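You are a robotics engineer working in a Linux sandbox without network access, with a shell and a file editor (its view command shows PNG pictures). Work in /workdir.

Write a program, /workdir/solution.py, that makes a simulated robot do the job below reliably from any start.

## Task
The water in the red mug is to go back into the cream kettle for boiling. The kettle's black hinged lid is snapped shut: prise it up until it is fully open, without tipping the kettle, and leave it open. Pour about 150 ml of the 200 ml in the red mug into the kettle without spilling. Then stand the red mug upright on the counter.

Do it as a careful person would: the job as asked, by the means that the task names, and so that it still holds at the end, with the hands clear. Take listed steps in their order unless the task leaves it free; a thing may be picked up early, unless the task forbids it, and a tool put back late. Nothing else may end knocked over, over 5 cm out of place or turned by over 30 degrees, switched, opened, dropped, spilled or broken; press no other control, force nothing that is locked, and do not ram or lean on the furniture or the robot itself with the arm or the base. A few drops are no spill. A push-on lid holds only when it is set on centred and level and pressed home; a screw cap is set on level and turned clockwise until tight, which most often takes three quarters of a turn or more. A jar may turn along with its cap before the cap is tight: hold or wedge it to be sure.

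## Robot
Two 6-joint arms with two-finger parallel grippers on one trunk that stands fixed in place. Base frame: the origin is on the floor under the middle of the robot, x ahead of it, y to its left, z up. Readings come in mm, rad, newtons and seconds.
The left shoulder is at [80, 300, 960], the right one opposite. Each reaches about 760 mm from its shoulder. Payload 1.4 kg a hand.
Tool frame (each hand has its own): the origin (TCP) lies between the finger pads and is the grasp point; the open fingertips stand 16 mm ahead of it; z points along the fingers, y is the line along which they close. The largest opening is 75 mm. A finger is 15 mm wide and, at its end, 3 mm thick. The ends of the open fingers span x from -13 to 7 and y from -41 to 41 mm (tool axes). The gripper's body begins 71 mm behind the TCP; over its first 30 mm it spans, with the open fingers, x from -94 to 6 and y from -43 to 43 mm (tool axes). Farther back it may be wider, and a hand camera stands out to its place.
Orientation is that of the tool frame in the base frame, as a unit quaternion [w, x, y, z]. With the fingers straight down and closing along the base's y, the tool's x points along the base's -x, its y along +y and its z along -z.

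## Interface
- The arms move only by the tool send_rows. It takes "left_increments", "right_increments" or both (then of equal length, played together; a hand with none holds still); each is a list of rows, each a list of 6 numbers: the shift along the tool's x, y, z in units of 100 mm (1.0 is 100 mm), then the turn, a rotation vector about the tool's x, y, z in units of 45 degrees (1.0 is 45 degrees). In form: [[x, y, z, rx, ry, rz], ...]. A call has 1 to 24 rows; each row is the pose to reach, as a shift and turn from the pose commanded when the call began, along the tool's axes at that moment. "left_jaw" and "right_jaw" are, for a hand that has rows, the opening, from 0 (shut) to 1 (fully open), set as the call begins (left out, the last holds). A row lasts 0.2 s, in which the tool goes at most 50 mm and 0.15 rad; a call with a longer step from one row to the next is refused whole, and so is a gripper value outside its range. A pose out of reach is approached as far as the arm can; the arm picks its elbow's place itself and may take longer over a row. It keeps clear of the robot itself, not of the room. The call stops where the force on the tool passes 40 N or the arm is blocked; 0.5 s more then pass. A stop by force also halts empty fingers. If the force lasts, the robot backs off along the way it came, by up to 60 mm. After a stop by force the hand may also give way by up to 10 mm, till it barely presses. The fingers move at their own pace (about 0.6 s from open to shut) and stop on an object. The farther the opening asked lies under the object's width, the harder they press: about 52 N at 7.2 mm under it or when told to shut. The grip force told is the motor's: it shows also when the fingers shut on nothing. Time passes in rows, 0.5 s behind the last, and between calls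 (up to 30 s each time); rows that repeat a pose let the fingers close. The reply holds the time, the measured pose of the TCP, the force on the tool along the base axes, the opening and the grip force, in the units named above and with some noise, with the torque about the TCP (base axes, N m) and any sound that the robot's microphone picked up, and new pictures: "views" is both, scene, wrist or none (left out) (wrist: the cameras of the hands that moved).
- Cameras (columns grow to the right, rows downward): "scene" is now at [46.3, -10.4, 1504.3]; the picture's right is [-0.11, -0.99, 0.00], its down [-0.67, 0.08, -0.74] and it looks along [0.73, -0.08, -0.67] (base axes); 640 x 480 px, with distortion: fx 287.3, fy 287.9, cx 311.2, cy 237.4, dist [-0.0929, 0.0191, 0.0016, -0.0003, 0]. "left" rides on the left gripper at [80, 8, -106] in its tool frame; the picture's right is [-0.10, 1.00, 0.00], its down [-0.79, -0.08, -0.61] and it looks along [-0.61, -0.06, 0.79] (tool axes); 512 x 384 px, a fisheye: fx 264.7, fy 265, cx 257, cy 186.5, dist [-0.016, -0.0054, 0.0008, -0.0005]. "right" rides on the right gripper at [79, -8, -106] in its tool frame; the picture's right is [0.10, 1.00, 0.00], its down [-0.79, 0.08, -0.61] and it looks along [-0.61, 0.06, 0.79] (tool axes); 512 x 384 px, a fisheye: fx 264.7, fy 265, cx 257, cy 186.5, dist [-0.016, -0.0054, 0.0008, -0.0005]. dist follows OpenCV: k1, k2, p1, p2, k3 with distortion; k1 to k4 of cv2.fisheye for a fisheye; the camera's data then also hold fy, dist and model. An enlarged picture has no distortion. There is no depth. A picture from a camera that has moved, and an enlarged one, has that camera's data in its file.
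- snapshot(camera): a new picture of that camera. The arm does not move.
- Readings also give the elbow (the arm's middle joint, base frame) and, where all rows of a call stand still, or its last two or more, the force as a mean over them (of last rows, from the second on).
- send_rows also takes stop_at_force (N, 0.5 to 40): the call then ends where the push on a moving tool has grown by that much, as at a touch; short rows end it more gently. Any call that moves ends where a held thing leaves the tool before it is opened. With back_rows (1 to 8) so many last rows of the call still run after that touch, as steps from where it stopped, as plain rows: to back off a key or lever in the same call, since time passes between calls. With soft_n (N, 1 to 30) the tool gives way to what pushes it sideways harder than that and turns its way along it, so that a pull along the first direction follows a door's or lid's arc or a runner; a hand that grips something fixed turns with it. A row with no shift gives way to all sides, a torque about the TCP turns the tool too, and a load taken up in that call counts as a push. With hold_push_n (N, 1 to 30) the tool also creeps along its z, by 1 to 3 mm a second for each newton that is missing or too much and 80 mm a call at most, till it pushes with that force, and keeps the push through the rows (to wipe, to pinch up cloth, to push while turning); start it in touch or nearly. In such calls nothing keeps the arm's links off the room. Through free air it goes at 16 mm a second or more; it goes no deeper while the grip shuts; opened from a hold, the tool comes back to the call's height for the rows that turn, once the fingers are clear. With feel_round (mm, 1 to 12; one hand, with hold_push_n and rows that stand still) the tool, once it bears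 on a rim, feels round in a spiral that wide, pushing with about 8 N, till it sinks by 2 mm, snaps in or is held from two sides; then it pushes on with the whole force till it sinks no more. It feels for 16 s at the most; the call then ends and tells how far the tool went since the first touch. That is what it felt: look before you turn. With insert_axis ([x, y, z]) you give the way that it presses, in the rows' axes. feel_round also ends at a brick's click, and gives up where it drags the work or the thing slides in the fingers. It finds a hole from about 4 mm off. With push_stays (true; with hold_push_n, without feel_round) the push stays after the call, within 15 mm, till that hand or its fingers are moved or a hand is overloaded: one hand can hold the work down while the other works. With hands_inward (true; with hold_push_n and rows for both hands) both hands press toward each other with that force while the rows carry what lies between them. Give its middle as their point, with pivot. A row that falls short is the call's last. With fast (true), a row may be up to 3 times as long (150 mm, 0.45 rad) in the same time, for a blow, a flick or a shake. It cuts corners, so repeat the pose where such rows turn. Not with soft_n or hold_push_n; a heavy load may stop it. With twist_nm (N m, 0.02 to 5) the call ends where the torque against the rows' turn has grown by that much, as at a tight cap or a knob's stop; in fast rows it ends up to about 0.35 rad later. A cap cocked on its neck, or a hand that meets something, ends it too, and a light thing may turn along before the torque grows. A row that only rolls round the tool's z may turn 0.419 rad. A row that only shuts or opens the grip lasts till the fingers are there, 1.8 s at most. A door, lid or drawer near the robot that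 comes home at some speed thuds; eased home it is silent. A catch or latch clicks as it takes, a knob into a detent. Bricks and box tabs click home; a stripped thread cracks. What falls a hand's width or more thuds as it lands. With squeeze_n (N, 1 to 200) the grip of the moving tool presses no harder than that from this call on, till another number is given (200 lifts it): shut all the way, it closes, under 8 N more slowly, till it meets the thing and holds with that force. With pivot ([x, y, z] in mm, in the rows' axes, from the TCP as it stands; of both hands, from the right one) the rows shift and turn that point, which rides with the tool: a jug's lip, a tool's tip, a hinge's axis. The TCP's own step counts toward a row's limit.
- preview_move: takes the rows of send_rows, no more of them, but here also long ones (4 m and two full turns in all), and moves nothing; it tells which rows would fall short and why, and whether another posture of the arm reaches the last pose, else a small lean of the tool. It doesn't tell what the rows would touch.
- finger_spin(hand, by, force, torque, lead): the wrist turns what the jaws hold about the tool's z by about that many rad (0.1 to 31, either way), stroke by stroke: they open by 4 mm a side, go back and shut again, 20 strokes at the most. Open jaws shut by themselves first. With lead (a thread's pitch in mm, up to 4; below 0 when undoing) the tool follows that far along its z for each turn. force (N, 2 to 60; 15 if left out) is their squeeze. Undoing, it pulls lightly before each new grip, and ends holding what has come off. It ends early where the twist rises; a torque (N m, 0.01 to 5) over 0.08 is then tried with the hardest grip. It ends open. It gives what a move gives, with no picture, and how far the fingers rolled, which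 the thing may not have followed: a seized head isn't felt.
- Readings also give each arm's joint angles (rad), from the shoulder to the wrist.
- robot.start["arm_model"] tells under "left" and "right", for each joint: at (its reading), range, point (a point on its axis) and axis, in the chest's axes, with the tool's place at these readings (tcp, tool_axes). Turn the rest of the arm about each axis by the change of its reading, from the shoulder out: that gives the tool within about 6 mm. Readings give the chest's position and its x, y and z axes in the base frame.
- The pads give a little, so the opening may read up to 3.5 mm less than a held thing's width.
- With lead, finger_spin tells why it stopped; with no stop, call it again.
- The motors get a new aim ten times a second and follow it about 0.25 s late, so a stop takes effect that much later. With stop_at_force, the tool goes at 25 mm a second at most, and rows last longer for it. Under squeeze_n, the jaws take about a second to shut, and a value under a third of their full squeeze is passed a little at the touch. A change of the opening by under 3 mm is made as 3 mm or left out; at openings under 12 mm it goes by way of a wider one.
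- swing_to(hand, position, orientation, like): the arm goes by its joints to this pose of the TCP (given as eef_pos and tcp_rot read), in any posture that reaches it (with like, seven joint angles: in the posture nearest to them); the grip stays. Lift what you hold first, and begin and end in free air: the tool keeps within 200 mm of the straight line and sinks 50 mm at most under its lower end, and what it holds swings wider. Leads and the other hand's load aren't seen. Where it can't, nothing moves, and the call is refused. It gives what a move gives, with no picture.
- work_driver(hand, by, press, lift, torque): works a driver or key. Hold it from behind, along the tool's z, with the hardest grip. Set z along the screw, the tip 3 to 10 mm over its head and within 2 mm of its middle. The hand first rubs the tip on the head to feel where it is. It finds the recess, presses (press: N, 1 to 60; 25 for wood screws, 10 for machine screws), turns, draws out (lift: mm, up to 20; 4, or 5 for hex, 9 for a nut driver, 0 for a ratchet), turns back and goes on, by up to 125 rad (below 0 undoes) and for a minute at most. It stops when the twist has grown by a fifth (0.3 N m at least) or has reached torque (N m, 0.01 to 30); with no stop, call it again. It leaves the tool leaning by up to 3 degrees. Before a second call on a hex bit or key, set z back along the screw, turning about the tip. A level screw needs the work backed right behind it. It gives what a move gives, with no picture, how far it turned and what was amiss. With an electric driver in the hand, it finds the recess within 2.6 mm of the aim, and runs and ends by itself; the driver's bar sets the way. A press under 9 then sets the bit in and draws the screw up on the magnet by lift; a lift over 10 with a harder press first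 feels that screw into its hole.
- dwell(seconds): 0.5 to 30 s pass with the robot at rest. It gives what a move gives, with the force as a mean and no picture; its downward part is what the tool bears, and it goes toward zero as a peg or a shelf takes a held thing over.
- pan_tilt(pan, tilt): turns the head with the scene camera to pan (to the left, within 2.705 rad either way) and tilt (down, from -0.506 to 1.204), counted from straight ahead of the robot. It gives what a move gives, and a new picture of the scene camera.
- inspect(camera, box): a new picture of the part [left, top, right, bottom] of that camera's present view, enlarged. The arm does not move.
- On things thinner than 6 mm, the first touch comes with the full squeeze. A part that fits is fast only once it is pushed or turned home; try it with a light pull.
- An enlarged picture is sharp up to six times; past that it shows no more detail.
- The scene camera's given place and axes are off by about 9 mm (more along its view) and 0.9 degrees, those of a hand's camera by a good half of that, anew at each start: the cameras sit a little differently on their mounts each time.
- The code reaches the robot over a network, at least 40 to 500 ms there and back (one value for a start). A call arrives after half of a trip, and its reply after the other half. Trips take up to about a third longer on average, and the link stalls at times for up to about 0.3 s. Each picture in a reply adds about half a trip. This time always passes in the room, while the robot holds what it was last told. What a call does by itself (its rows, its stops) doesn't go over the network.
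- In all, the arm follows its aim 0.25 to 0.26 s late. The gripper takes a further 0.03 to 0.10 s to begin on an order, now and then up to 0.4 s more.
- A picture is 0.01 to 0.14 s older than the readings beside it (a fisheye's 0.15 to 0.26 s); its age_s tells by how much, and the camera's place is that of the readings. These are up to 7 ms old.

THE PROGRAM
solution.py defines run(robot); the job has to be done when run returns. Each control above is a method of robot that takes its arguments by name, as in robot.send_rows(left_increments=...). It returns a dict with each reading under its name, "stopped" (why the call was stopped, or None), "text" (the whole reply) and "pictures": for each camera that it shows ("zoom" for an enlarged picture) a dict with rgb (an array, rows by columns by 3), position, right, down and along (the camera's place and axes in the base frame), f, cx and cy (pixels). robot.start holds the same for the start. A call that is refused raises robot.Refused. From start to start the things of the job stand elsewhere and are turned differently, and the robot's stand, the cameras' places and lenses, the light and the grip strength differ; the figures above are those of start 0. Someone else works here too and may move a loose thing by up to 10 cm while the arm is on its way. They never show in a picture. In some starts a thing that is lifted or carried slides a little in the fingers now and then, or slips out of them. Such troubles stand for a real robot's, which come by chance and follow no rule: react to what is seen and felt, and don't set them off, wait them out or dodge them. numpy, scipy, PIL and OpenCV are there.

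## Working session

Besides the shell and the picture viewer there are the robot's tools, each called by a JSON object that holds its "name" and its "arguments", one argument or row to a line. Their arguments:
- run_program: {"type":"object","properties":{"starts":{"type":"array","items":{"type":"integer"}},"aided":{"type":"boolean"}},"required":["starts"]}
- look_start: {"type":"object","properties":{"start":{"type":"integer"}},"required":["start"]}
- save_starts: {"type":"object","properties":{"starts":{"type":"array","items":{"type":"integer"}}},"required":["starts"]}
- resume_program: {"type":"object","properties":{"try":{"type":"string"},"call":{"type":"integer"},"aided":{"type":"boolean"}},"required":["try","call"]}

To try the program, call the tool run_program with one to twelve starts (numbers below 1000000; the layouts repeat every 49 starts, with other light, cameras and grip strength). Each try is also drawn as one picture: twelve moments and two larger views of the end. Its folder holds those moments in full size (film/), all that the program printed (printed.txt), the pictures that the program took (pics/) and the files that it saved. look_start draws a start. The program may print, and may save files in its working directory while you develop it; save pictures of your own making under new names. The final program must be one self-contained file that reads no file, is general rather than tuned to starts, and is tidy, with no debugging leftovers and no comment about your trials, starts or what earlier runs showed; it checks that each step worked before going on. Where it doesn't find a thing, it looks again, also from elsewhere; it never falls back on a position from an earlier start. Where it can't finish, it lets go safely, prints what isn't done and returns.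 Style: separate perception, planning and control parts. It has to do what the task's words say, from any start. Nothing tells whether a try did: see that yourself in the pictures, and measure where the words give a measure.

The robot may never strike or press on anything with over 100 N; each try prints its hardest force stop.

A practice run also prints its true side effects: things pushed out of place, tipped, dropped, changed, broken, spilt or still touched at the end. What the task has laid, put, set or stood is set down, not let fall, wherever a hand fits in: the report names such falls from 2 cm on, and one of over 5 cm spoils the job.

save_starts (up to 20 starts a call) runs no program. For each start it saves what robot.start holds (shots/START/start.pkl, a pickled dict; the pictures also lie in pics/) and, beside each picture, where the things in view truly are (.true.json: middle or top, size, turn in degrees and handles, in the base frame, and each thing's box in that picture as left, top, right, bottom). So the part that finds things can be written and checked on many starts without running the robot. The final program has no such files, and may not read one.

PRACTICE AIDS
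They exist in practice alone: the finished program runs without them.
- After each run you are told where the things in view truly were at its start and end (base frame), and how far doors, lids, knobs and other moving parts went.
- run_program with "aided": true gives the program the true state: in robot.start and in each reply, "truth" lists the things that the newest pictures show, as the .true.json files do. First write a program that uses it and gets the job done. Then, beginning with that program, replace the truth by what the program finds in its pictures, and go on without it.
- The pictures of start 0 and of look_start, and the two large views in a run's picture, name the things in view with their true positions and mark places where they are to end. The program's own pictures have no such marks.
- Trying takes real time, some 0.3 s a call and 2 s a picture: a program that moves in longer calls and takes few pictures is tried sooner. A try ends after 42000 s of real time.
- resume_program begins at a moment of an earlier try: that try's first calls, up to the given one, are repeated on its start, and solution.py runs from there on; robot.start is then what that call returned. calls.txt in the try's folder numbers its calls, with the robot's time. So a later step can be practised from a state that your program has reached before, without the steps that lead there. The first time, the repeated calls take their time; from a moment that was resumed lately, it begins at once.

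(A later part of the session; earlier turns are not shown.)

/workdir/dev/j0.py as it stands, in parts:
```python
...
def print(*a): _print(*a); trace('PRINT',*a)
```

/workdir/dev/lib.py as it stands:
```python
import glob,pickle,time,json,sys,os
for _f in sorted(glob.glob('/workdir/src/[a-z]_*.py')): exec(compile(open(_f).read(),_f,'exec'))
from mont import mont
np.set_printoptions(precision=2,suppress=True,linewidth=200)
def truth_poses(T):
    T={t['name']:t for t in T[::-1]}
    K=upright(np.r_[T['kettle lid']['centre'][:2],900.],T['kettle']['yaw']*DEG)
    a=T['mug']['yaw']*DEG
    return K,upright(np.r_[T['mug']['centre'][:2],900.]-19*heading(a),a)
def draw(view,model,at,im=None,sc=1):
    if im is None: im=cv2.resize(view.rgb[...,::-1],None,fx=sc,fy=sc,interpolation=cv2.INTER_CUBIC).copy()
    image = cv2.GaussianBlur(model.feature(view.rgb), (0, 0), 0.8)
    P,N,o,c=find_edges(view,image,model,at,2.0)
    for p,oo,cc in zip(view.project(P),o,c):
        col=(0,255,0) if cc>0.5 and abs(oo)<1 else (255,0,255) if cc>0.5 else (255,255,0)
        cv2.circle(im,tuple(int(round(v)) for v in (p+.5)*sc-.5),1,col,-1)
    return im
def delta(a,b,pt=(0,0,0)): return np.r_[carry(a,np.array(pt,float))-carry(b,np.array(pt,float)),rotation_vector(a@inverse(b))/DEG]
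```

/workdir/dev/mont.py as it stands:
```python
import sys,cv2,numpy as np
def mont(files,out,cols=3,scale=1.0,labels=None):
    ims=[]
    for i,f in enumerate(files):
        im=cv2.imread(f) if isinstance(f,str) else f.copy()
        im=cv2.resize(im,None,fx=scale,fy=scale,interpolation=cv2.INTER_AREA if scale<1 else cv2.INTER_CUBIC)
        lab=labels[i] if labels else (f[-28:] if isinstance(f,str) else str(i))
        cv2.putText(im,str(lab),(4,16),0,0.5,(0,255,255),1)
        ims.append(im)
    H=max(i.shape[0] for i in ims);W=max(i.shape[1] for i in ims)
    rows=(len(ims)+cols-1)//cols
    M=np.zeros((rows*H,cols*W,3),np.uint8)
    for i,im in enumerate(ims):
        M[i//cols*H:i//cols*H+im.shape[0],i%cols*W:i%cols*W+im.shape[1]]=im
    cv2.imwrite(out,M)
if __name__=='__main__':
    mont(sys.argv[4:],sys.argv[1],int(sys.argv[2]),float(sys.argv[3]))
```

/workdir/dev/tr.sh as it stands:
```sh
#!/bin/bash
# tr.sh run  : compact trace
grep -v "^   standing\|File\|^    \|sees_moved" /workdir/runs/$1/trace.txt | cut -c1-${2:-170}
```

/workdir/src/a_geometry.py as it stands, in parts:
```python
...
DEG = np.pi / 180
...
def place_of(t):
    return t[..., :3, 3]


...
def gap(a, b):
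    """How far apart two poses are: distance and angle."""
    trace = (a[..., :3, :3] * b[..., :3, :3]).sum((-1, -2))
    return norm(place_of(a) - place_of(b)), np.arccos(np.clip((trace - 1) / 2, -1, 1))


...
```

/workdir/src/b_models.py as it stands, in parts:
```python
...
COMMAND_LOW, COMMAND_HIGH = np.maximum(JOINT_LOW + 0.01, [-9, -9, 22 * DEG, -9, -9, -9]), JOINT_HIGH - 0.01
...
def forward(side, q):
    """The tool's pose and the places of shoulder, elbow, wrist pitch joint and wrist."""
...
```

View /workdir/runs/025_start36/film.png

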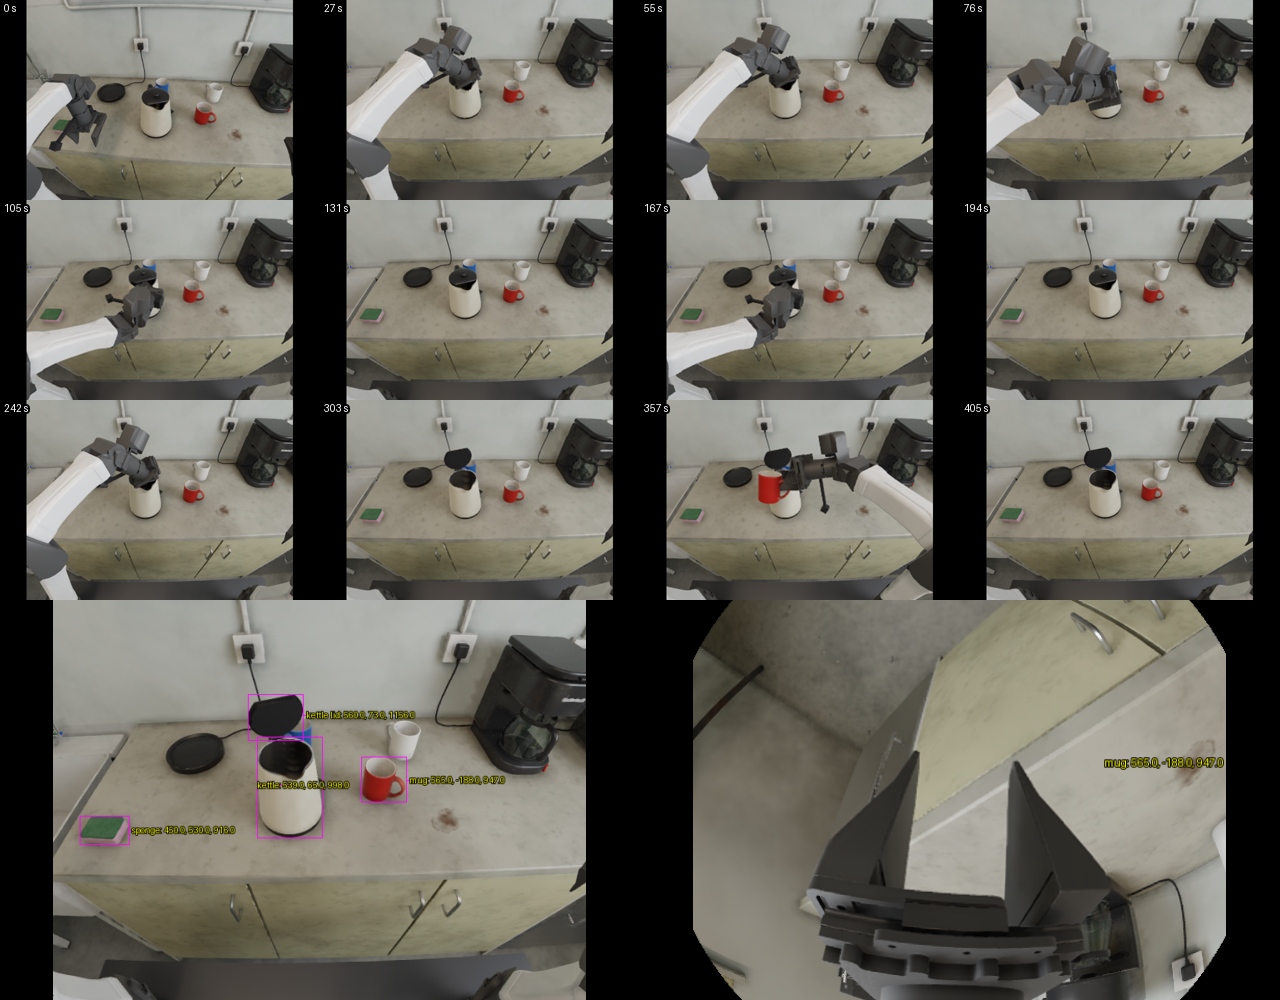

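```bash
cd /workdir; dev/tr.sh 025_start47 210 | grep -v "^   look\|lid_angle" | head -150
```

```text
7s #4 > survey
8s #7 < survey K[601. 119.] 90 lid 0 M[474. -81.] -177 water 196  K[605. 122.] y90.0 t0 lid -0.0 M[461.0, -81.0, 947.0] y-177.0 t0
8s #7 > slide kettle
8s #7 > take kettle
33s #17 < take left width 22.1  K[605. 124.] y89.0 t0 lid -0.0 M[461.0, -81.0, 947.0] y-177.0 t0
41s #21 < slide left goal [516. 119.] 50 open 50 pitch 15 left [ 2.8  2.5 -2.4  0.7 -0.8  0.3]  K[551. 115.] y62.0 t0 lid -0.0 M[461.0, -81.0, 947.0] y-177.0 t0
52s #25 > survey
53s #28 < survey K[545. 111.] 62 lid 0 M[474. -81.] -177 water 196  K[551. 115.] y62.0 t0 lid -0.0 M[461.0, -81.0, 947.0] y-177.0 t0
53s #28 > open_lid
101s #50 < open_lid left askew -30 face 1 steep 66  K[552. 115.] y63.0 t0 lid 82.0 M[461.0, -81.0, 947.0] y-177.0 t0
109s #52 > survey
110s #55 < survey K[544. 112.] 62 lid 82 M[474. -81.] -177 water 196  K[552. 115.] y63.0 t0 lid 82.0 M[461.0, -81.0, 947.0] y-177.0 t0
110s #55 > pour_mug
110s #55 > take mug
146s #78 < take left width 12.5  K[552. 115.] y63.0 t0 lid 82.0 M[462.0, -81.0, 948.0] y-178.0 t1
   held 0.92
   hold [ 2.7 -1.2 -1.5 -0.5 -1.4  0.2] w 12.5 tilt 1.7 lag [ 1.8 -1.4 -3.3 -0.7 -0.2  0.2] true 1
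   held 0.84
   hold [ 2.2 -1.1 -2.  -0.8 -1.4  0.7] w 12.5 tilt 1.0 lag [ 2.  -5.7 -1.4 -0.8  0.  -0.1] true 1
   held 0.83
   hold [ 3.9 -1.1 -1.5 -0.3 -0.4  0.3] w 12.5 tilt 24.8 lag [ 0.7 -2.5 -2.7 -0.2  0.  -0.3] true 24
   TEXT 167.9 ['stopped in row 6 (left hand): the arm was blocked; the commanded pose is now the measured one']
172s #92 ! pour_mug Trouble('the left arm was stopped: stopped in row 6 (left hand): the arm was blocked; the commanded pose is now the measured one')  K[552. 115.] y63.0 t0 lid 81.8 M[499.0, -62.0, 1148.0] y16
PRINT Trouble: the left arm was stopped: stopped in row 6 (left hand): the arm was blocked; the commanded pose is now the measured one.
173s #94 > stand_mug
   held 0.91
   hold [ 2.9 -1.5 -2.  -1.  -1.1  1.1] w 12.5 tilt 5.8 lag [18.7 -9.9 24.9 -2.6 -4.1 -0.4] true 5
179s #96 > set_down
190s #104 < set_down 1.0 [ 14.3 -13.9   1.   -0.3  -1.   -2. ]  K[552. 115.] y63.0 t0 lid 81.8 M[475.0, -96.0, 948.0] y-180.0 t1
190s #104 < stand_mug   K[552. 115.] y63.0 t0 lid 81.8 M[475.0, -96.0, 948.0] y-180.0 t1
204s #109 > survey
205s #112 < survey K[545. 113.] 62 lid 82 M[ 502. -109.] 178 water 196  K[552. 115.] y63.0 t0 lid 81.8 M[489.0, -107.0, 947.0] y178.0 t0
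205s #112 > pour_mug
205s #112 > take mug
261s #157 ! take Trouble('the left hand does not get to the mug')  K[552. 115.] y63.0 t0 lid 81.8 M[489.0, -107.0, 947.0] y178.0 t0
261s #157 ! pour_mug Trouble('the left hand does not get to the mug')  K[552. 115.] y63.0 t0 lid 81.8 M[489.0, -107.0, 947.0] y178.0 t0
PRINT Trouble: the left hand does not get to the mug.
277s #163 > survey
278s #166 < survey K[545. 113.] 62 lid 82 M[ 503. -109.] 178 water 196  K[552. 115.] y63.0 t0 lid 81.8 M[489.0, -107.0, 947.0] y178.0 t0
278s #166 > pour_mug
278s #166 > take mug
334s #211 ! take Trouble('the left hand does not get to the mug')  K[552. 115.] y63.0 t0 lid 81.8 M[492.0, -108.0, 947.0] y178.0 t0
334s #211 ! pour_mug Trouble('the left hand does not get to the mug')  K[552. 115.] y63.0 t0 lid 81.8 M[492.0, -108.0, 947.0] y178.0 t0
PRINT Trouble: the left hand does not get to the mug.
349s #217 > survey
350s #220 < survey K[545. 113.] 62 lid 82 M[ 505. -109.] 177 water 196  K[552. 115.] y63.0 t0 lid 81.8 M[492.0, -108.0, 947.0] y178.0 t0
350s #220 > pour_mug
350s #220 > take mug
408s #265 ! take Trouble('the left hand does not get to the mug')  K[552. 115.] y63.0 t0 lid 81.8 M[509.0, -108.0, 947.0] y169.0 t0
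408s #265 ! pour_mug Trouble('the left hand does not get to the mug')  K[552. 115.] y63.0 t0 lid 81.8 M[509.0, -108.0, 947.0] y169.0 t0
PRINT Trouble: the left hand does not get to the mug.
422s #271 > survey
423s #274 < survey K[545. 113.] 62 lid 82 M[ 521. -112.] 169 water 196  K[552. 115.] y63.0 t0 lid 81.8 M[509.0, -108.0, 947.0] y169.0 t0
423s #274 > pour_mug
423s #274 > take mug
480s #319 ! take Trouble('the left hand does not get to the mug')  K[552. 115.] y63.0 t0 lid 81.8 M[530.0, -111.0, 947.0] y156.0 t0
480s #319 ! pour_mug Trouble('the left hand does not get to the mug')  K[552. 115.] y63.0 t0 lid 81.8 M[530.0, -111.0, 947.0] y156.0 t0
PRINT Trouble: the left hand does not get to the mug.
493s #324 > survey
494s #327 < survey K[545. 113.] 62 lid 82 M[ 542. -119.] 157 water 196  K[552. 115.] y63.0 t0 lid 81.8 M[530.0, -111.0, 947.0] y156.0 t0
494s #327 > pour_mug
494s #327 > take mug
549s #372 ! take Trouble('the left hand does not get to the mug')  K[552. 115.] y63.0 t0 lid 81.8 M[529.0, -107.0, 948.0] y158.0 t4
549s #372 ! pour_mug Trouble('the left hand does not get to the mug')  K[552. 115.] y63.0 t0 lid 81.8 M[529.0, -107.0, 948.0] y158.0 t4
PRINT Trouble: the left hand does not get to the mug.
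561s #377 > survey
562s #380 < survey K[545. 113.] 62 lid 82 M[ 546. -125.] 158 water 196  K[552. 115.] y63.0 t0 lid 81.8 M[534.0, -117.0, 947.0] y158.0 t0
562s #380 > pour_mug
562s #380 > take mug
594s #399 < take right width 12.7  K[552. 115.] y63.0 t0 lid 81.8 M[534.0, -117.0, 948.0] y157.0 t0
   held 0.91
   hold [-2.   0.6  1.2 -0.4  5.8  1.5] w 13.0 tilt 6.3 lag [ 1.9 -1.7 -1.7 -0.7 -0.2 -0.3] true 8
   held 0.81
   hold [-2.9  0.1  1.3 -0.4 12.1  0.3] w 12.7 tilt 5.7 lag [-1.4  0.1  2.3  0.3 -0.4 -0. ] true 7
   held 0.81
   hold [-2.9  0.1  2.2 -0.3 11.9  0.5] w 12.7 tilt 24.9 lag [-0.1 -0.4 -0.4  0.1  0.  -0.1] true 24
   held 0.83
   hold [-2.5  0.1  2.4 -0.2 11.6  0.6] w 12.7 tilt 37.9 lag [-1.6 -0.9 -0.2 -0.1  0.1 -0.2] true 38
624s #418 > tip 0.6632251157578453 1.289272760837209
   flow est tilt 73.6 lag [ 0.3 -2.1  2.2  0.2  0.3 -0.2]  K[552. 115.] y63.0 t0 lid 81.8 M[555.0, 37.0, 1155.0] y-150.0 t74
630s #420 < tip right [60. 90. 16.  0.] 38.0->73.9  K[552. 115.] y63.0 t0 lid 81.8 M[560.0, 29.0, 1164.0] y-149.0 t42
634s #421 > show_water
   held 0.89
   hold [-2.9  0.6  1.6 -0.7 12.1  0.2] w 12.7 tilt 1.2 lag [ 0.6 -1.5  2.8 -0.4 -0.2  0.2] true 3
641s #425 < show_water 36.62252731060046  K[552. 115.] y63.0 t0 lid 81.8 M[314.0, 103.0, 1025.0] y-96.0 t3
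641s #425 < pour_mug   K[552. 115.] y63.0 t0 lid 81.8 M[314.0, 103.0, 1025.0] y-96.0 t3
641s #425 > stand_mug
   held 0.9
   hold [-2.8 -0.   1.4 -0.3 16.   0.9] w 12.7 tilt 11.5 lag [-0.5 -3.3  4.1 -0.6 -0.1 -0.4] true 14
651s #428 > set_down
662s #435 < set_down -1.3 [ 3.7  3.  -1.3  1.2 -3.6 -0.4]  K[552. 115.] y63.0 t0 lid 81.8 M[542.0, -117.0, 949.0] y156.0 t3
662s #435 < stand_mug   K[552. 115.] y63.0 t0 lid 81.8 M[542.0, -117.0, 949.0] y156.0 t3
673s #439 > survey
674s #442 < survey K[545. 113.] 62 lid 82 M[ 554. -123.] 156 water 46  K[552. 115.] y63.0 t0 lid 81.8 M[542.0, -115.0, 947.0] y156.0 t0
674s #442 > slide kettle
674s #442 > take kettle
710s #469 ! take Trouble('the left hand does not get to the kettle')  K[553. 113.] y61.0 t0 lid 81.8 M[542.0, -115.0, 947.0] y156.0 t0
710s #469 ! slide Trouble('the left hand does not get to the kettle')  K[553. 113.] y61.0 t0 lid 81.8 M[542.0, -115.0, 947.0] y156.0 t0
PRINT Trouble: the left hand does not get to the kettle.
721s #474 > survey
722s #477 < survey K[545. 110.] 60 lid 82 M[ 554. -123.] 156 water 46  K[553. 113.] y61.0 t0 lid 81.8 M[542.0, -115.0, 947.0] y156.0 t0
722s #477 > slide kettle
722s #477 > take kettle
759s #504 ! take Trouble('the left hand does not get to the kettle')  K[553. 113.] y61.0 t0 lid 81.8 M[542.0, -115.0, 947.0] y156.0 t0
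759s #504 ! slide Trouble('the left hand does not get to the kettle')  K[553. 113.] y61.0 t0 lid 81.8 M[542.0, -115.0, 947.0] y156.0 t0
PRINT Trouble: the left hand does not get to the kettle.
PRINT Giving up: too many tries. Not done: putting the kettle back.
real 1690 calls 509 in calls 1583
```

View /workdir/runs/025_start47/film.png

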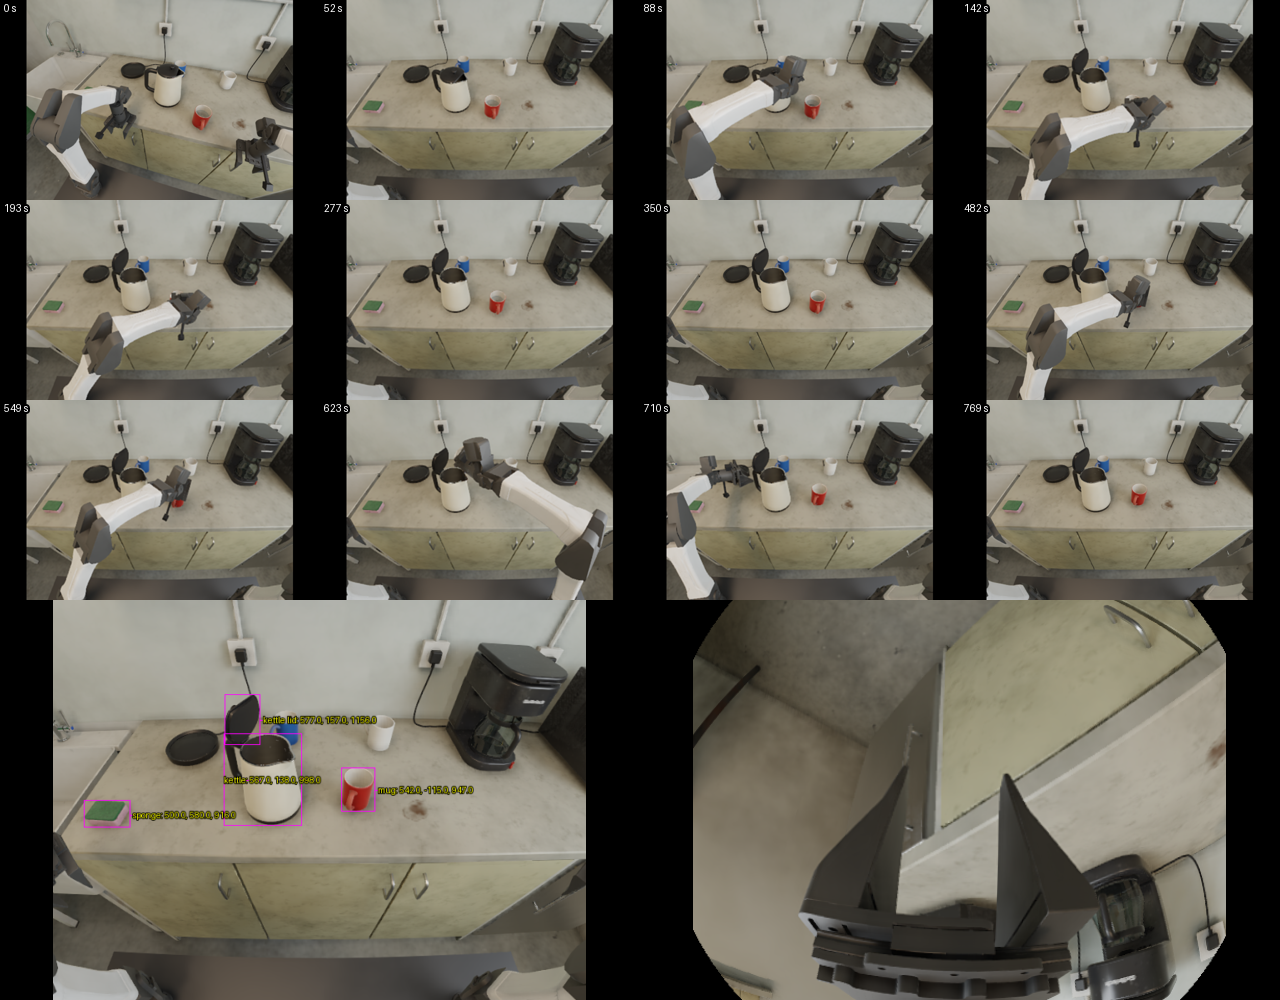

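```bash
cd /workdir; cat dev/z7.py dev/w3.py; dev/r z7 runs/025_start47 80 110 | cut -c1-220; sed -n 86,96p runs/025_start47/calls.txt | cut -c1-200
```

```text
from lib import *
np.set_printoptions(precision=2)
S=pickle.load(open(sys.argv[1]+'/log.pkl','rb'))['sent']
for e in S:
    if int(sys.argv[2])<=e['call']<=int(sys.argv[3]):
        T=lambda q: forward(e['side'],q)[0]
        print(e['call'],'aim-q',(e['aim']-e['q'])/DEG,'cmd-q',(e['cmd']-e['q'])/DEG,round(gap(T(e['q']),T(e['aim']))[0],1),'q',(e['q']/DEG).round())
from lib import *
np.set_printoptions(precision=1)
S=pickle.load(open(sys.argv[1]+'/log.pkl','rb'))['sent']
for i,e in enumerate(S):
    if int(sys.argv[2])<=e.get('call',i)<=int(sys.argv[3]):
        T=lambda q: forward(e['side'],q)[0]
        P=Posture(e['side']); P.state=e['state']; t=P.tool(e['q'])
        print(e.get('call',i),e['side'][0],'tool',place_of(t),'pitch',round(np.arcsin(-t[2,2])/DEG,1),'read',place_of(T(e['q'])),'q-aim',delta(T(e['q']),T(e['aim']))[:3],'cmd-q',(e['cmd']-e['q'])/DEG,'W',round(e['load'][0],1),'F',np.array(e['F']),'M',np.round(np.array(e['M'])*100).astype(int))
80 aim-q [-0.1   0.02 -0.31  0.03 -0.01  0.44] cmd-q [ 0.11 -1.17 -1.37 -3.54  2.81 -0.16] 2.1 q [-58.  32.  79.  30.  46. -50.]
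81 aim-q [-0.13 -0.23 -0.43  0.87  0.1   0.5 ] cmd-q [ 0.08 -1.42 -2.32 -2.7   2.92 -0.1 ] 3.9 q [-58.  32.  64.  45.  46. -50.]
82 aim-q [-0.12  0.02 -0.96  1.45  0.09  0.25] cmd-q [ 0.09 -1.16 -2.85 -2.11  2.91 -0.35] 3.9 q [-58.  32.  64.  44.  46. -50.]
84 aim-q [ 0.14 -0.79  0.56  0.61  0.3   0.46] cmd-q [ 0.35 -2.99 -1.56 -5.14  1.21  0.4 ] 6.1 q [-48.  19.  64.  43.  25. -23.]
86 aim-q [ 0.13 -0.8   0.54  0.64  0.31  0.45] cmd-q [ 0.34 -3.   -1.57 -5.12  1.22  0.39] 6.1 q [-48.  19.  64.  42.  24. -23.]
87 aim-q [-0.01 -0.44  0.77 -0.3   0.42  0.4 ] cmd-q [-0.08 -1.65 -0.51 -6.63  2.18 -0.19] 2.6 q [-50.  19.  66.  39.  30. -26.]
88 aim-q [ 0.18 -0.24 -0.32  0.57  0.02  0.18] cmd-q [ 0.39 -2.41 -1.74 -7.   -0.33 -0.61] 3.5 q [-36.   7.  76.  33.   6. -37.]
89 aim-q [ 0.11 -0.19 -0.51  0.76  0.22  0.1 ] cmd-q [ 0.32 -2.36 -1.93 -6.81 -0.13 -0.69] 3.7 q [-36.   7.  76.  33.   6. -37.]
90 aim-q [ 0.01  0.19 -0.36  0.55  0.24 -0.02] cmd-q [-0.06 -1.   -2.62 -6.37  0.61 -0.81] 1.2 q [-36.   8.  74.  33.   9. -39.]
92 aim-q [-0.18  0.75  0.93  4.69 -0.59 -1.98] cmd-q [-0.32 -0.68 -1.09 -1.09  1.47 -1.82] 29.2 q [-50.  20.  61.  36.  33. -26.]
95 aim-q [-0.83 -0.53  3.27  4.27 -0.93 -3.5 ] cmd-q [-0.97 -1.9   2.3   0.6   2.76 -3.86] 33.5 q [-57.  31.  65.  38.  47. -46.]
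96 aim-q [-0.82 -0.52  3.28  4.24 -0.93 -3.49] cmd-q [-0.96 -1.89  2.31  0.57  2.75 -3.85] 33.5 q [-57.  31.  65.  38.  47. -46.]
97 aim-q [-0.82 -1.07  4.32  3.95 -1.15 -3.5 ] cmd-q [-0.75 -2.44  3.37 -0.22  2.62 -3.85] 36.6 q [-57.  33.  68.  34.  48. -48.]
98 aim-q [-0.57 -0.97  2.51  2.91 -1.04 -1.26] cmd-q [-0.92 -3.6   3.56  0.39  1.85 -4.06] 22.3 q [-57.  33.  70.  35.  48. -50.]
99 aim-q [-0.4  -0.85  2.27  1.18 -0.41 -0.  ] cmd-q [-1.15 -4.16  3.33  0.7   1.75 -3.68] 15.1 q [-58.  33.  70.  37.  47. -51.]
100 aim-q [ 0.08 -0.28  2.11  0.82 -0.43  0.19] cmd-q [-0.95 -4.18  3.16  1.17  1.44 -3.49] 16.1 q [-58.  33.  71.  37.  47. -51.]
101 aim-q [ 0.03  0.45  1.36 -0.02 -0.   -0.1 ] cmd-q [-0.94 -3.65  2.41  0.9   1.56 -3.21] 13.1 q [-58.  32.  71.  38.  47. -51.]
102 aim-q [ 0.04  0.62  2.52 -0.33 -0.11 -0.2 ] cmd-q [-0.93 -2.48  3.58 -0.07  1.46 -3.31] 22.2 q [-58.  32.  75.  33.  47. -51.]
103 aim-q [-0.66 -2.48  3.51  2.2   1.11 -3.89] cmd-q [-0.8  -1.98  3.93  1.87  0.81 -3.63] 18.6 q [-57.  35.  74.  31.  46. -47.]
104 aim-q [-0.64 -2.28  4.64  1.31  0.92 -3.88] cmd-q [-0.78 -1.78  5.06  0.98  0.62 -3.62] 22.0 q [-57.  35.  74.  30.  46. -47.]
105 aim-q [-0.72 -3.45  5.63 -0.66  0.7  -3.08] cmd-q [-0.58 -2.95  5.21 -0.99  0.4  -2.82] 17.1 q [-57.  39.  69.  30.  45. -44.]
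106 aim-q [-0.79 -3.33  6.21  1.43  0.05 -3.12] cmd-q [-0.65 -2.83  5.79  1.1  -0.25 -2.86] 27.6 q [-57.  39.  68.  28.  46. -44.]
107 aim-q [-0.83 -0.51  1.64  6.26 -2.14 -4.14] cmd-q [-0.97 -1.01  1.22  6.59 -1.84 -4.4 ] 29.6 q [-65.  30.  65.  46.  53. -55.]
109 aim-q [ 2.04  0.01 -4.24  4.9   4.64  3.  ] cmd-q [ 2.18  0.51 -3.82  5.23  4.34  3.26] 30.7 q [ 50.  -6. 105.  70.  -5.  -3.]
86 157.7 s send_rows
87 159.9 s send_rows
88 162.6 s send_rows
89 163.7 s send_rows
90 165.6 s send_rows
91 167.9 s send_rows
92 171.8 s send_rows
93 173.0 s pan_tilt
94 173.4 s inspect
95 178.2 s send_rows
96 179.2 s send_rows
```

```bash
cd /workdir; cat src/a_geometry.py
```

```text
"""Open the kettle's lid, pour 150 ml from the red mug into it and stand the mug on the counter.

Lengths are in mm and angles in rad. A pose is a 4 x 4 matrix in the robot's base frame.
The parts of the file are: geometry, models, perception, planning, control and the job.
"""
from copy import deepcopy
from functools import partial
from typing import NamedTuple

import cv2
import numpy as np
from scipy.spatial.transform import Rotation


class Trouble(Exception):
    """A step did not work."""


# ======================================================================================
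# Geometry
# ======================================================================================

X, Y, Z = np.eye(3)
DEG = np.pi / 180


def norm(v):
    return np.linalg.norm(v, axis=-1)


def unit(v):
    v = np.asarray(v, float)
    return v / (norm(v)[..., None] + 1e-12)


def wrap(angle):
    return (angle + np.pi) % (2 * np.pi) - np.pi


def heading(angle):
    """The level unit vector at an angle from the x axis."""
    angle = np.asarray(angle, float)
    return np.stack([np.cos(angle), np.sin(angle), np.zeros_like(angle)], -1)


def bearing(v):
    return np.arctan2(v[..., 1], v[..., 0])


def rotation(vector):
    vector = np.array(vector, float)
    return Rotation.from_rotvec(vector.reshape(-1, 3)).as_matrix().reshape(vector.shape + (3,))


def rotation_vector(matrix):
    matrix = np.array(matrix[..., :3, :3], float)
    return Rotation.from_matrix(matrix.reshape(-1, 3, 3)).as_rotvec().reshape(matrix.shape[:-1])


def pose(place=(0, 0, 0), axes=np.eye(3)):
    place, axes = np.asarray(place, float), np.asarray(axes, float)
    out = np.zeros(np.broadcast_shapes(place.shape[:-1], axes.shape[:-2]) + (4, 4))
    out[..., :3, :3], out[..., :3, 3], out[..., 3, 3] = axes, place, 1
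    return out


def upright(place, yaw):
    return pose(place, rotation(np.multiply.outer(yaw, Z)))


def tool_pose(place, along, across):
    """The pose of a tool whose fingers point `along` and close `across`."""
    z = unit(along)
    x = unit(np.cross(across, z))
    return pose(place, np.stack([x, np.cross(z, x), np.broadcast_to(z, x.shape)], -1))


def turn_about(point, vector):
    axes = rotation(vector)
    return pose(point - (axes @ np.asarray(point, float)[..., None])[..., 0], axes)


def inverse(t):
    axes = np.swapaxes(t[..., :3, :3], -1, -2)
    return pose(-(axes @ t[..., :3, 3:])[..., 0], axes)


def carry(t, points):
    """Points given in the frame t, in the frame that t is given in."""
    points = np.asarray(points, float)
    if points.ndim == 1:
        return t[..., :3, :3] @ points + t[..., :3, 3]
    if t.ndim == 2:
        return points @ t[:3, :3].T + t[:3, 3]
    return points @ np.swapaxes(t[..., :3, :3], -1, -2) + t[..., None, :3, 3]


def place_of(t):
    return t[..., :3, 3]


def yaw_of(t):
    return bearing(t[..., :3, 0])


def tilt_of(t):
    return np.arccos(np.clip(t[..., 2, 2], -1, 1))


def gap(a, b):
    """How far apart two poses are: distance and angle."""
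    trace = (a[..., :3, :3] * b[..., :3, :3]).sum((-1, -2))
    return norm(place_of(a) - place_of(b)), np.arccos(np.clip((trace - 1) / 2, -1, 1))


def blend(a, b, shares):
    """Poses on the straight way from a to b."""
    shares = np.asarray(shares, float)[..., None]
    turn = rotation_vector(b[:3, :3] @ a[:3, :3].T)
    return pose(place_of(a) + shares * (place_of(b) - place_of(a)), rotation(shares * turn) @ a[:3, :3])


def straight_path(poses, step=10.0):
    """Poses close together on straight ways from each of some poses to the next, without the first."""
    shifts, turns = gap(poses[:-1], poses[1:])
    counts = (np.maximum(shifts, 250 * turns) / step).astype(int) + 1
    return np.concatenate([blend(a, b, np.arange(1, n + 1) / n) for a, b, n in zip(poses[:-1], poses[1:], counts)])


def resample(line, step):
    """Evenly spaced points on a polyline."""
    line = np.asarray(line, float)
    run = np.r_[0, np.cumsum(norm(np.diff(line, axis=0)))]
    at = np.linspace(0, run[-1], max(2, int(round(run[-1] / step)) + 1))
    return np.stack([np.interp(at, run, line[:, k]) for k in range(line.shape[1])], -1)


def segment_distance(points, a, b):
    a, run = np.asarray(a, float), np.asarray(b, float) - a
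    share = np.clip(((points - a) * run).sum(-1) / ((run * run).sum(-1) + 1e-9), 0, 1)
    return norm(points - a - share[..., None] * run)


def polyline_distance(points, line):
    return np.min([segment_distance(points, a, b) for a, b in zip(line[:-1], line[1:])], axis=0)


def corner_distance(*excess):
    """Signed distance to a solid, from how far a point lies outside each of its square faces."""
    excess = np.stack(np.broadcast_arrays(*excess), -1)
    return norm(np.maximum(excess, 0)) + np.minimum(excess.max(-1), 0)


def box_distance(points, low, high):
    low, high = np.asarray(low, float), np.asarray(high, float)
    excess = np.abs(points - (low + high) / 2) - (high - low) / 2
    return corner_distance(excess[..., 0], excess[..., 1], excess[..., 2])


def cone_distance(points, height, foot_radius, top_radius):
    z = points[..., 2]
    radius = foot_radius + (top_radius - foot_radius) * np.clip(z / height, 0, 1)
    return corner_distance(norm(points[..., :2]) - radius, np.abs(z - height / 2) - height / 2)
```

```bash
cd /workdir; cat dev/lib.py dev/r; dev/r w3 runs/025_start47 84 96 | cut -c1-250; cat > dev/y1.py <<'EOF'
from lib import *
import glob
np.set_printoptions(precision=1)
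rows=[]
for f in sorted(glob.glob('runs/0[12][0-9]_*/log.pkl')):
    try: L=pickle.load(open(f,'rb'))
    except Exception as e: continue
    if not isinstance(L,dict) or 'sent' not in L: continue
    S=[e for e in L['sent'] if 'cmd' in e]
    if not S: continue
    g=np.array([gap(forward(e['side'],e['cmd'])[0],forward(e['side'],e['q'])[0]) for e in S])
    i=g[:,0].argmax(); j=g[:,1].argmax()
    print(f[5:-8],'max mm',round(g[i,0]),S[i].get('call'),'max deg',round(g[j,1]/DEG,1),S[j].get('call'))
EOF
dev/r y1 | awk '$4>25' | head -40; grep -l "blocked" runs/*/trace.txt runs/*/printed.txt
```

```text
import glob,pickle,time,json,sys,os
for _f in sorted(glob.glob('/workdir/src/[a-z]_*.py')): exec(compile(open(_f).read(),_f,'exec'))
from mont import mont
np.set_printoptions(precision=2,suppress=True,linewidth=200)
def truth_poses(T):
    T={t['name']:t for t in T[::-1]}
    K=upright(np.r_[T['kettle lid']['centre'][:2],900.],T['kettle']['yaw']*DEG)
    a=T['mug']['yaw']*DEG
    return K,upright(np.r_[T['mug']['centre'][:2],900.]-19*heading(a),a)
def draw(view,model,at,im=None,sc=1):
    if im is None: im=cv2.resize(view.rgb[...,::-1],None,fx=sc,fy=sc,interpolation=cv2.INTER_CUBIC).copy()
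    image = cv2.GaussianBlur(model.feature(view.rgb), (0, 0), 0.8)
    P,N,o,c=find_edges(view,image,model,at,2.0)
    for p,oo,cc in zip(view.project(P),o,c):
        col=(0,255,0) if cc>0.5 and abs(oo)<1 else (255,0,255) if cc>0.5 else (255,255,0)
        cv2.circle(im,tuple(int(round(v)) for v in (p+.5)*sc-.5),1,col,-1)
    return im
def delta(a,b,pt=(0,0,0)): return np.r_[carry(a,np.array(pt,float))-carry(b,np.array(pt,float)),rotation_vector(a@inverse(b))/DEG]
#!/bin/bash
cd /workdir; exec python3 dev/$1.py "${@:2}"
84 l tool [ 429.9  -41.5 1122.1] pitch 32.2 read [ 435.7  -44.1 1137.7] q-aim [ 1.9 -5.7 -1.1] cmd-q [ 0.3 -3.  -1.6 -5.1  1.2  0.4] W 4.9 F [ 4.3 -7.  -1.9] M [-2 22  4]
86 l tool [ 430.   -41.5 1122. ] pitch 32.2 read [ 435.8  -44.1 1137.6] q-aim [ 2.  -5.7 -1.2] cmd-q [ 0.3 -3.  -1.6 -5.1  1.2  0.4] W 4.9 F [ 1.5 -1.2 -5.4] M [-6 18  5]
87 l tool [ 431.6  -40.6 1123.4] pitch 32.5 read [ 439.9  -46.9 1134.9] q-aim [ 0.4 -2.5  0.5] cmd-q [-0.1 -1.7 -0.5 -6.6  2.2 -0.2] W 4.9 F [ 2.  -0.5 -3.2] M [ 9 32 -6]
88 l tool [ 447.9   13.1 1156. ] pitch 29.5 read [ 453.6    6.8 1171.7] q-aim [ 0.6 -2.5 -2.3] cmd-q [ 0.4 -2.4 -1.7 -7.  -0.3 -0.6] W 4.9 F [ 3.1 -3.4 -4. ] M [11 16  3]
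89 l tool [ 448.    13.1 1155.7] pitch 29.5 read [ 453.7    6.8 1171.4] q-aim [ 0.7 -2.5 -2.6] cmd-q [ 0.3 -2.4 -1.9 -6.8 -0.1 -0.7] W 4.9 F [ 3.5 -3.5 -1.4] M [16 26  1]
90 l tool [ 448.4   12.8 1159.5] pitch 28.0 read [ 459.2    6.3 1180.1] q-aim [-0.2 -0.8  0.8] cmd-q [-0.1 -1.  -2.6 -6.4  0.6 -0.8] W 4.9 F [ -6.5   4.8 -12.7] M [ 7 22 -1]
92 l tool [ 443.2  -45.6 1149.1] pitch 26.2 read [ 455.6  -53.4 1166.3] q-aim [ 8.8 -3.8 27.6] cmd-q [-0.3 -0.7 -1.1 -1.1  1.5 -1.8] W 4.9 F [ 2.3 -1.  -2.2] M [  3  38 -13]
95 l tool [ 427.3  -92.9 1034.9] pitch 27.4 read [ 435.1  -97.3 1048. ] q-aim [18.8 -8.9 26.3] cmd-q [-1.  -1.9  2.3  0.6  2.8 -3.9] W 4.9 F [-3.3  8.5 -8. ] M [-17  23 -12]
96 l tool [ 427.3  -92.9 1035. ] pitch 27.4 read [ 435.   -97.3 1048.1] q-aim [18.7 -8.9 26.4] cmd-q [-1.  -1.9  2.3  0.6  2.7 -3.8] W 4.9 F [-0.4  4.4 -5.9] M [-11  27  -8]
020_start12 max mm 86 None max deg 14.7 None
020_start17 max mm 67 None max deg 12.8 None
020_start36 max mm 100 None max deg 17.8 None
021_start17 max mm 56 76 max deg 10.2 76
023_start24 max mm 27 52 max deg 5.8 163
024_start43 max mm 26 24 max deg 5.8 24
024_start47 max mm 26 24 max deg 6.3 24
025_start36 max mm 51 158 max deg 10.1 161
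025_start47 max mm 75 417 max deg 12.7 417
runs/015_start6/trace.txt
runs/020_start12/trace.txt
runs/025_start47/trace.txt
runs/020_start12/printed.txt
runs/025_start47/printed.txt
```

```bash
cd /workdir; grep -B6 -A3 "blocked" runs/015_start6/trace.txt | cut -c1-220 | head -30; echo; grep -B8 -A2 "TEXT.*blocked" runs/020_start12/trace.txt | cut -c1-220 | head -40; cat > dev/y2.py <<'EOF'
from lib import *
np.set_printoptions(precision=1)
L=pickle.load(open('runs/025_start47/log.pkl','rb'))
for c in (90,91,92):
    s=L['snaps'][c]; a=s['arms']['left']
    T=lambda q: forward('left',q)[0]
    print(c,'q',a['q']/DEG,'cmd',a['command']/DEG,'aim',a['aim']/DEG,'trim',a['trim']/DEG,place_of(T(a['q'])),place_of(T(a['command'])))
print(COMMAND_LOW/DEG,COMMAND_HIGH/DEG)
EOF
dev/r y2; cat src/b_models.py
```

```text
q [ 24.5  51.1  13.8 148.1 -44.6 122.6] -161.96024580926758
   TEXT ['left hand out of reach, approached as far as the arm can: row 11 (row 11: joint 4 at its end (1 is at the shoulder); short by 4.0 mm and 0.07 rad)']
   TEXT ['left hand out of reach, approached as far as the arm can: row 2 (row 2: joint 4, 6 at its end (1 is at the shoulder); short by 5.0 mm and 0.157 rad)']
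look left 0.0 off(tool) [ 0.  0. -0. -0.  0.  0.] base [ 0.  0.  0.  0. -0. -0.]
q [-53.4  51.   13.8 146.7  57.9 -92. ] -72.16854463289917
   TEXT ['left hand out of reach, approached as far as the arm can: row 12 (row 12: joint 4 at its end (1 is at the shoulder); short by 3.0 mm and 0.052 rad)', 'the left forearm leant on something, up to 32 N', 'hardest 
   TEXT ['the left forearm leant on something, up to 32 N', 'hardest press of base, trunk or arm so far: 32 N', 'stops so far: 1', 'stopped in row 3 (left hand): the arm was blocked (forearm on something outside); the co
STOPPED stopped in row 3 (left hand): the arm was blocked (forearm on something outside); the commanded pose is now the measured one
   TEXT ['the left forearm leant on something, up to 7 N', 'hardest press of base, trunk or arm so far: 32 N', 'stops so far: 1']
look left 0.0 off(tool) [-0.  0. -0.  0. -0.  0.] base [ 0. -0. -0. -0.  0. -0.]
q [ 19.9  60.8  13.8 155.4 -48.6  90.8] -187.6643311334435
--
look left 0.0 off(tool) [-0.  0. -0.  0.  0. -0.] base [0. 0. 0. 0. 0. 0.]
q [ 17.9  48.3  13.8 136.1 -44.8  58. ] -114.50516967739998
   TEXT ['hardest press of base, trunk or arm so far: 32 N', 'stops so far: 1']
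   TEXT ['hardest press of base, trunk or arm so far: 32 N', 'stops so far: 1']
look left 0.0 off(tool) [-0.  0.  0. -0.  0.  0.] base [ 0.  0.  0.  0.  0. -0.]
q [-54.3  68.9  13.8 168.4  48.7 -69.7] -152.907140297262
   TEXT ['left hand out of reach, approached as far as the arm can: row 5 (row 5: joint 4 at its end (1 is at the shoulder); short by 8.0 mm and 0.122 rad)', 'the left forearm leant on something, up to 41 N', 'hardest pr
STOPPED stopped in row 6 (left hand): the arm was blocked (forearm on something outside); the commanded pose is now the measured one
   TEXT ['the left forearm leant on something, up to 5 N', 'hardest press of base, trunk or arm so far: 41 N', 'stops so far: 2']
look left 0.0 off(tool) [-0.  0. -0. -0. -0. -0.] base [ 0. -0.  0. -0.  0. -0.]
q [ 23.5  42.1  13.8 137.6 -42.2  44.9] -123.44063176813256

   look Mug 0.83 span 12 off [ 2.9  4.2  2.5 -1.7  0.1  1.5]
   look Mug 0.74 span 12 off [-5.1  5.2  0.6 -0.4 -0.8 -0.6]
   look Mug 0.79 span 12 off [ 0.4 -0.8  0.6 -0.9 -0.4 -0.1]
167 < take left width 13.1  K[499.  82.] y54.0 t0 lid 81.9 M[412.0, -204.0, 948.0] y107.0 t1
   look Mug 0.78 span 12 off [ 0.6 -3.5  0.1 -1.1 -0.2 -0.1]
   look Mug 0.3 span 24 off [-1.7  4.  -0.5  3.   0.1 -0.6]
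177 > stand_mug
   look Mug 0.25 span 24 off [ 3.6  5.9 -4.5 -3.6  9.3  1.9]
   TEXT 193.2 ['stops so far: 1', 'stopped in row 1 (left hand): the arm was blocked; the commanded pose is now the measured one']
193 ! stand_mug Trouble('the left arm was stopped: stopped in row 1 (left hand): the arm was blocked; the commanded pose is now the measured one')  K[499.  82.] y54.0 t0 lid 81.9 M[417.0, -212.0, 962.0] y108.0 t21
193 ! pour_mug Trouble('the left arm was stopped: stopped in row 1 (left hand): the arm was blocked; the commanded pose is now the measured one')  K[499.  82.] y54.0 t0 lid 81.9 M[417.0, -212.0, 962.0] y108.0 t21
90 q [-36.    8.   73.9  33.5   8.6 -39.4] cmd [-36.1   7.   71.3  27.1   9.2 -40.2] aim [-36.    8.2  73.6  34.    8.8 -39.4] trim [ 0.1  0.2 -0.1  0.2 -0.2 -0.2] [ 459.2    6.3 1180.1] [ 467.4    1.3 1233.2]
91 q [-25.5   5.   76.7  36.4  -6.1 -45. ] cmd [-25.5   5.   76.7  36.4  -6.1 -45. ] aim [-25.5   5.   76.7  36.4  -6.1 -45. ] trim [0. 0. 0. 0. 0. 0.] [ 463.4   53.4 1179.2] [ 463.4   53.4 1179.2]
92 q [-49.8  20.1  61.3  35.8  33.  -25.8] cmd [-50.2  19.5  60.2  34.7  34.4 -27.6] aim [-50.   20.9  62.2  40.5  32.4 -27.8] trim [0. 0. 0. 0. 0. 0.] [ 455.6  -53.4 1166.3] [ 455.6  -53.6 1184.8]
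[-142.7  -87.4   22.   -87.4  -87.4 -117.4] [142.7 117.4 174.4  87.4  87.4 117.4]


# ======================================================================================
# Models: the arm, the gripper and the things of the job
# ======================================================================================

COUNTER = 900.0
SIDE = {"left": 1.0, "right": -1.0}
UPPER_ARM, FOREARM, FOREARM_SET, WRIST_LINK = 264.0, 245.0, 60.0, 74.0
TCP_FROM_WRIST = np.array([44.0, 0.0, 166.3])
# Joints, with the same signs for both arms: yaw, shoulder, elbow, wrist pitch, wrist side, roll.
JOINT_LOW = np.array([-2.5, -1.536, 0.035, -1.536, -1.536, -2.059])
JOINT_HIGH = np.array([2.5, 2.059, 3.054, 1.536, 1.536, 2.059])
FULL_OPENING = 75.0
PADS = np.array([-8.0, 0.0, -18.0])  # the point of the tool frame about which a pinched handle swings
COMMAND_LOW, COMMAND_HIGH = np.maximum(JOINT_LOW + 0.01, [-9, -9, 22 * DEG, -9, -9, -9]), JOINT_HIGH - 0.01
TRIM_LIMIT = np.array([2, 2, 2, 6, 6, 6]) * DEG


def arm_root(side):
    return np.array([60.0, 300.0 * SIDE[side], 960.0])


def forward(side, q):
    """The tool's pose and the places of shoulder, elbow, wrist pitch joint and wrist."""
    q = np.asarray(q, float)
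    out, across = heading(q[..., 0]), heading(q[..., 0] + np.pi / 2)

    def pitched(angle):
        return np.sin(angle)[..., None] * out + np.cos(angle)[..., None] * Z

    fore, link = q[..., 1] + q[..., 2], q[..., 1] + q[..., 2] + q[..., 3]
    shoulder = arm_root(side) + 20 * out
    elbow = shoulder + UPPER_ARM * pitched(q[..., 1])
    knuckle = elbow + FOREARM * pitched(fore) + FOREARM_SET * pitched(fore - np.pi / 2)
    wrist = knuckle + WRIST_LINK * pitched(link)
    x = pitched(link + np.pi / 2)
    z = np.cos(q[..., 4:5]) * pitched(link) + np.sin(q[..., 4:5]) * across
    y = np.cross(z, x)
    c, s = np.cos(q[..., 5:6]), np.sin(q[..., 5:6])
    axes = np.stack([c * x + s * y, c * y - s * x, z], -1)
    return pose(wrist + axes @ TCP_FROM_WRIST, axes), np.stack([shoulder, elbow, knuckle, wrist], -2)


def solve_joints(side, tool, least_bend=0.0):
    """The joint angles for tool poses, and how much reach the arm has to spare there."""
    axes = tool[..., :3, :3]
    wrist = place_of(tool) - axes @ TCP_FROM_WRIST - arm_root(side)
    yaw = bearing(wrist)
    out, across, z = heading(yaw), heading(yaw + np.pi / 2), axes[..., 2]
    sideways = np.arcsin(np.clip((z * across).sum(-1), -1, 1))
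    link = wrap(np.arctan2((z * out).sum(-1), z[..., 2]) - np.pi / 2) + np.pi / 2
    far = norm(wrist[..., :2]) - 20 - WRIST_LINK * np.sin(link)
    high = wrist[..., 2] - WRIST_LINK * np.cos(link)
    fore, span = np.hypot(FOREARM, FOREARM_SET), np.hypot(far, high)
    bend = np.arccos(np.clip((span ** 2 - UPPER_ARM ** 2 - fore ** 2) / (2 * UPPER_ARM * fore), -1, np.cos(least_bend)))
    shoulder = np.arctan2(far, high) - np.arctan2(fore * np.sin(bend), UPPER_ARM + fore * np.cos(bend))
    elbow = bend + np.arctan2(FOREARM_SET, FOREARM)
    x = np.cos(link)[..., None] * out - np.sin(link)[..., None] * Z
    roll = np.arctan2((axes[..., 0] * np.cross(z, x)).sum(-1), (axes[..., 0] * x).sum(-1))
    q = np.stack([yaw, shoulder, elbow, link - shoulder - elbow, sideways, roll], -1)
    return q, UPPER_ARM + fore - span


def gripper_distance(points, opening):
    """Rough distance from points in the tool frame to the fingers and the gripper's body."""
    x, y, z = points[..., 0], np.abs(points[..., 1]) - opening / 2, points[..., 2]
    thickness = np.interp(z, [-63, -40, -10, 16], [30, 24, 9, 3])
    finger = corner_distance(np.maximum(x - 7, (z - 24 - x) * 0.72), np.maximum(-y, y - thickness),
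                             np.maximum(z - 16, -75 - z))
    reach = max(45.0, opening / 2 + 31)
    body = box_distance(points, (-96, -reach, -100), (8, reach, -60))
    return np.minimum(finger, body)


class Outline:
    """Collects the edges of a model as an eye sees them: points, and normals toward the bright side."""

    def __init__(self, eye):
        self.eye, self.parts = eye, []

    def add(self, points, normals, kind):
        self.parts.append((points, normals, np.full(len(points), kind)))

    def curve(self, points, toward, kind, radius=0.0):
        normals = unit(np.cross(np.gradient(points, axis=0), points - self.eye))
        normals *= np.sign((normals * toward).sum(-1))[:, None]
        self.add(points + radius * normals, normals, kind)

    def tube(self, line, radius, kind, wide=None):
        """Both flanks of a tube; with `wide`, of a strap that has that radius along y."""
        normals = unit(np.cross(np.gradient(line, axis=0), line - self.eye))
        radii = np.array([radius, wide or radius, radius])
        offset = normals * radii ** 2 / norm(normals * radii)[:, None]
        self.add(line + offset, normals, kind)
        self.add(line - offset, -normals, kind)

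    def flanks(self, heights, radii, kind, sign=1):
        """The two sides of a cone round the z axis."""
        slope = (radii[-1] - radii[0]) / (heights[-1] - heights[0])
        at_eye = radii[0] + slope * (self.eye[2] - heights[0])
        if abs(at_eye) < 0.98 * norm(self.eye[:2]):
            spread = np.arccos(at_eye / norm(self.eye[:2]))
            for out in heading(bearing(self.eye) + np.array([spread, -spread])):
                points = np.outer(radii, out) + np.outer(heights, Z)
                self.add(points, sign * np.tile(unit(out - slope * Z), (len(points), 1)), kind)

    def spheroid(self, middle, radius, half_height, count, kind):
        radii = np.array([radius, radius, half_height])
        eye = (self.eye - middle) / radii
        axis, share = unit(eye), 1 / norm(eye)
        first = unit(np.cross(axis, Z + 1e-3 * X))
        around = heading(np.linspace(0, 2 * np.pi, count, endpoint=False))
        on_ball = share * axis + np.sqrt(1 - share ** 2) * (around[:, :1] * first + around[:, 1:2] * np.cross(axis, first))
        self.add(middle + on_ball * radii, unit(on_ball / radii), kind)

    def hull(self, cloud, kind):
        """The silhouette of a convex solid that is given by points on its surface."""
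        middle = cloud.mean(0)
        local = (cloud - self.eye) @ tool_pose(middle, middle - self.eye, np.cross(middle - self.eye, Z + 0.01))[:3, :3]
        corners = cloud[cv2.convexHull(np.float32(1000 * local[:, :2] / local[:, 2:]), returnPoints=False)[:, 0]]
        points = resample(np.r_[corners, corners[:1]], 6)
        self.curve(points, points - middle, kind)

    def keep(self, test):
        """Keeps of the part added last the points that pass a test."""
        chosen = test(self.parts[-1][0])
        self.parts[-1] = tuple(column[chosen] for column in self.parts[-1])

    def ring(self, radius, height, angles, kind, toward, tube=0.0):
        out = heading(angles)
        self.curve(radius * out + height * Z, toward[0] * out + toward[1] * Z, kind, tube)

    def arc_facing_eye(self, half, count, turned=0.0):
        return bearing(self.eye) + turned + np.linspace(-half, half, count)

    def result(self):
        return [np.concatenate(column) for column in zip(*self.parts)]


def hidden(eye, points, distance, depth, skin):
    """Which points a solid hides, within `depth` in front of them."""
    steps = np.arange(3.0, depth, 4.0)
    rays = points[:, None] + unit(eye - points)[:, None] * steps[:, None]
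    return distance(rays).min(-1) < skin


def strip_y(line, step):
    """A polyline of (x, z) in a thing's plane of symmetry, as evenly spaced points."""
    return np.insert(resample(line, step), 1, 0, axis=1)
```

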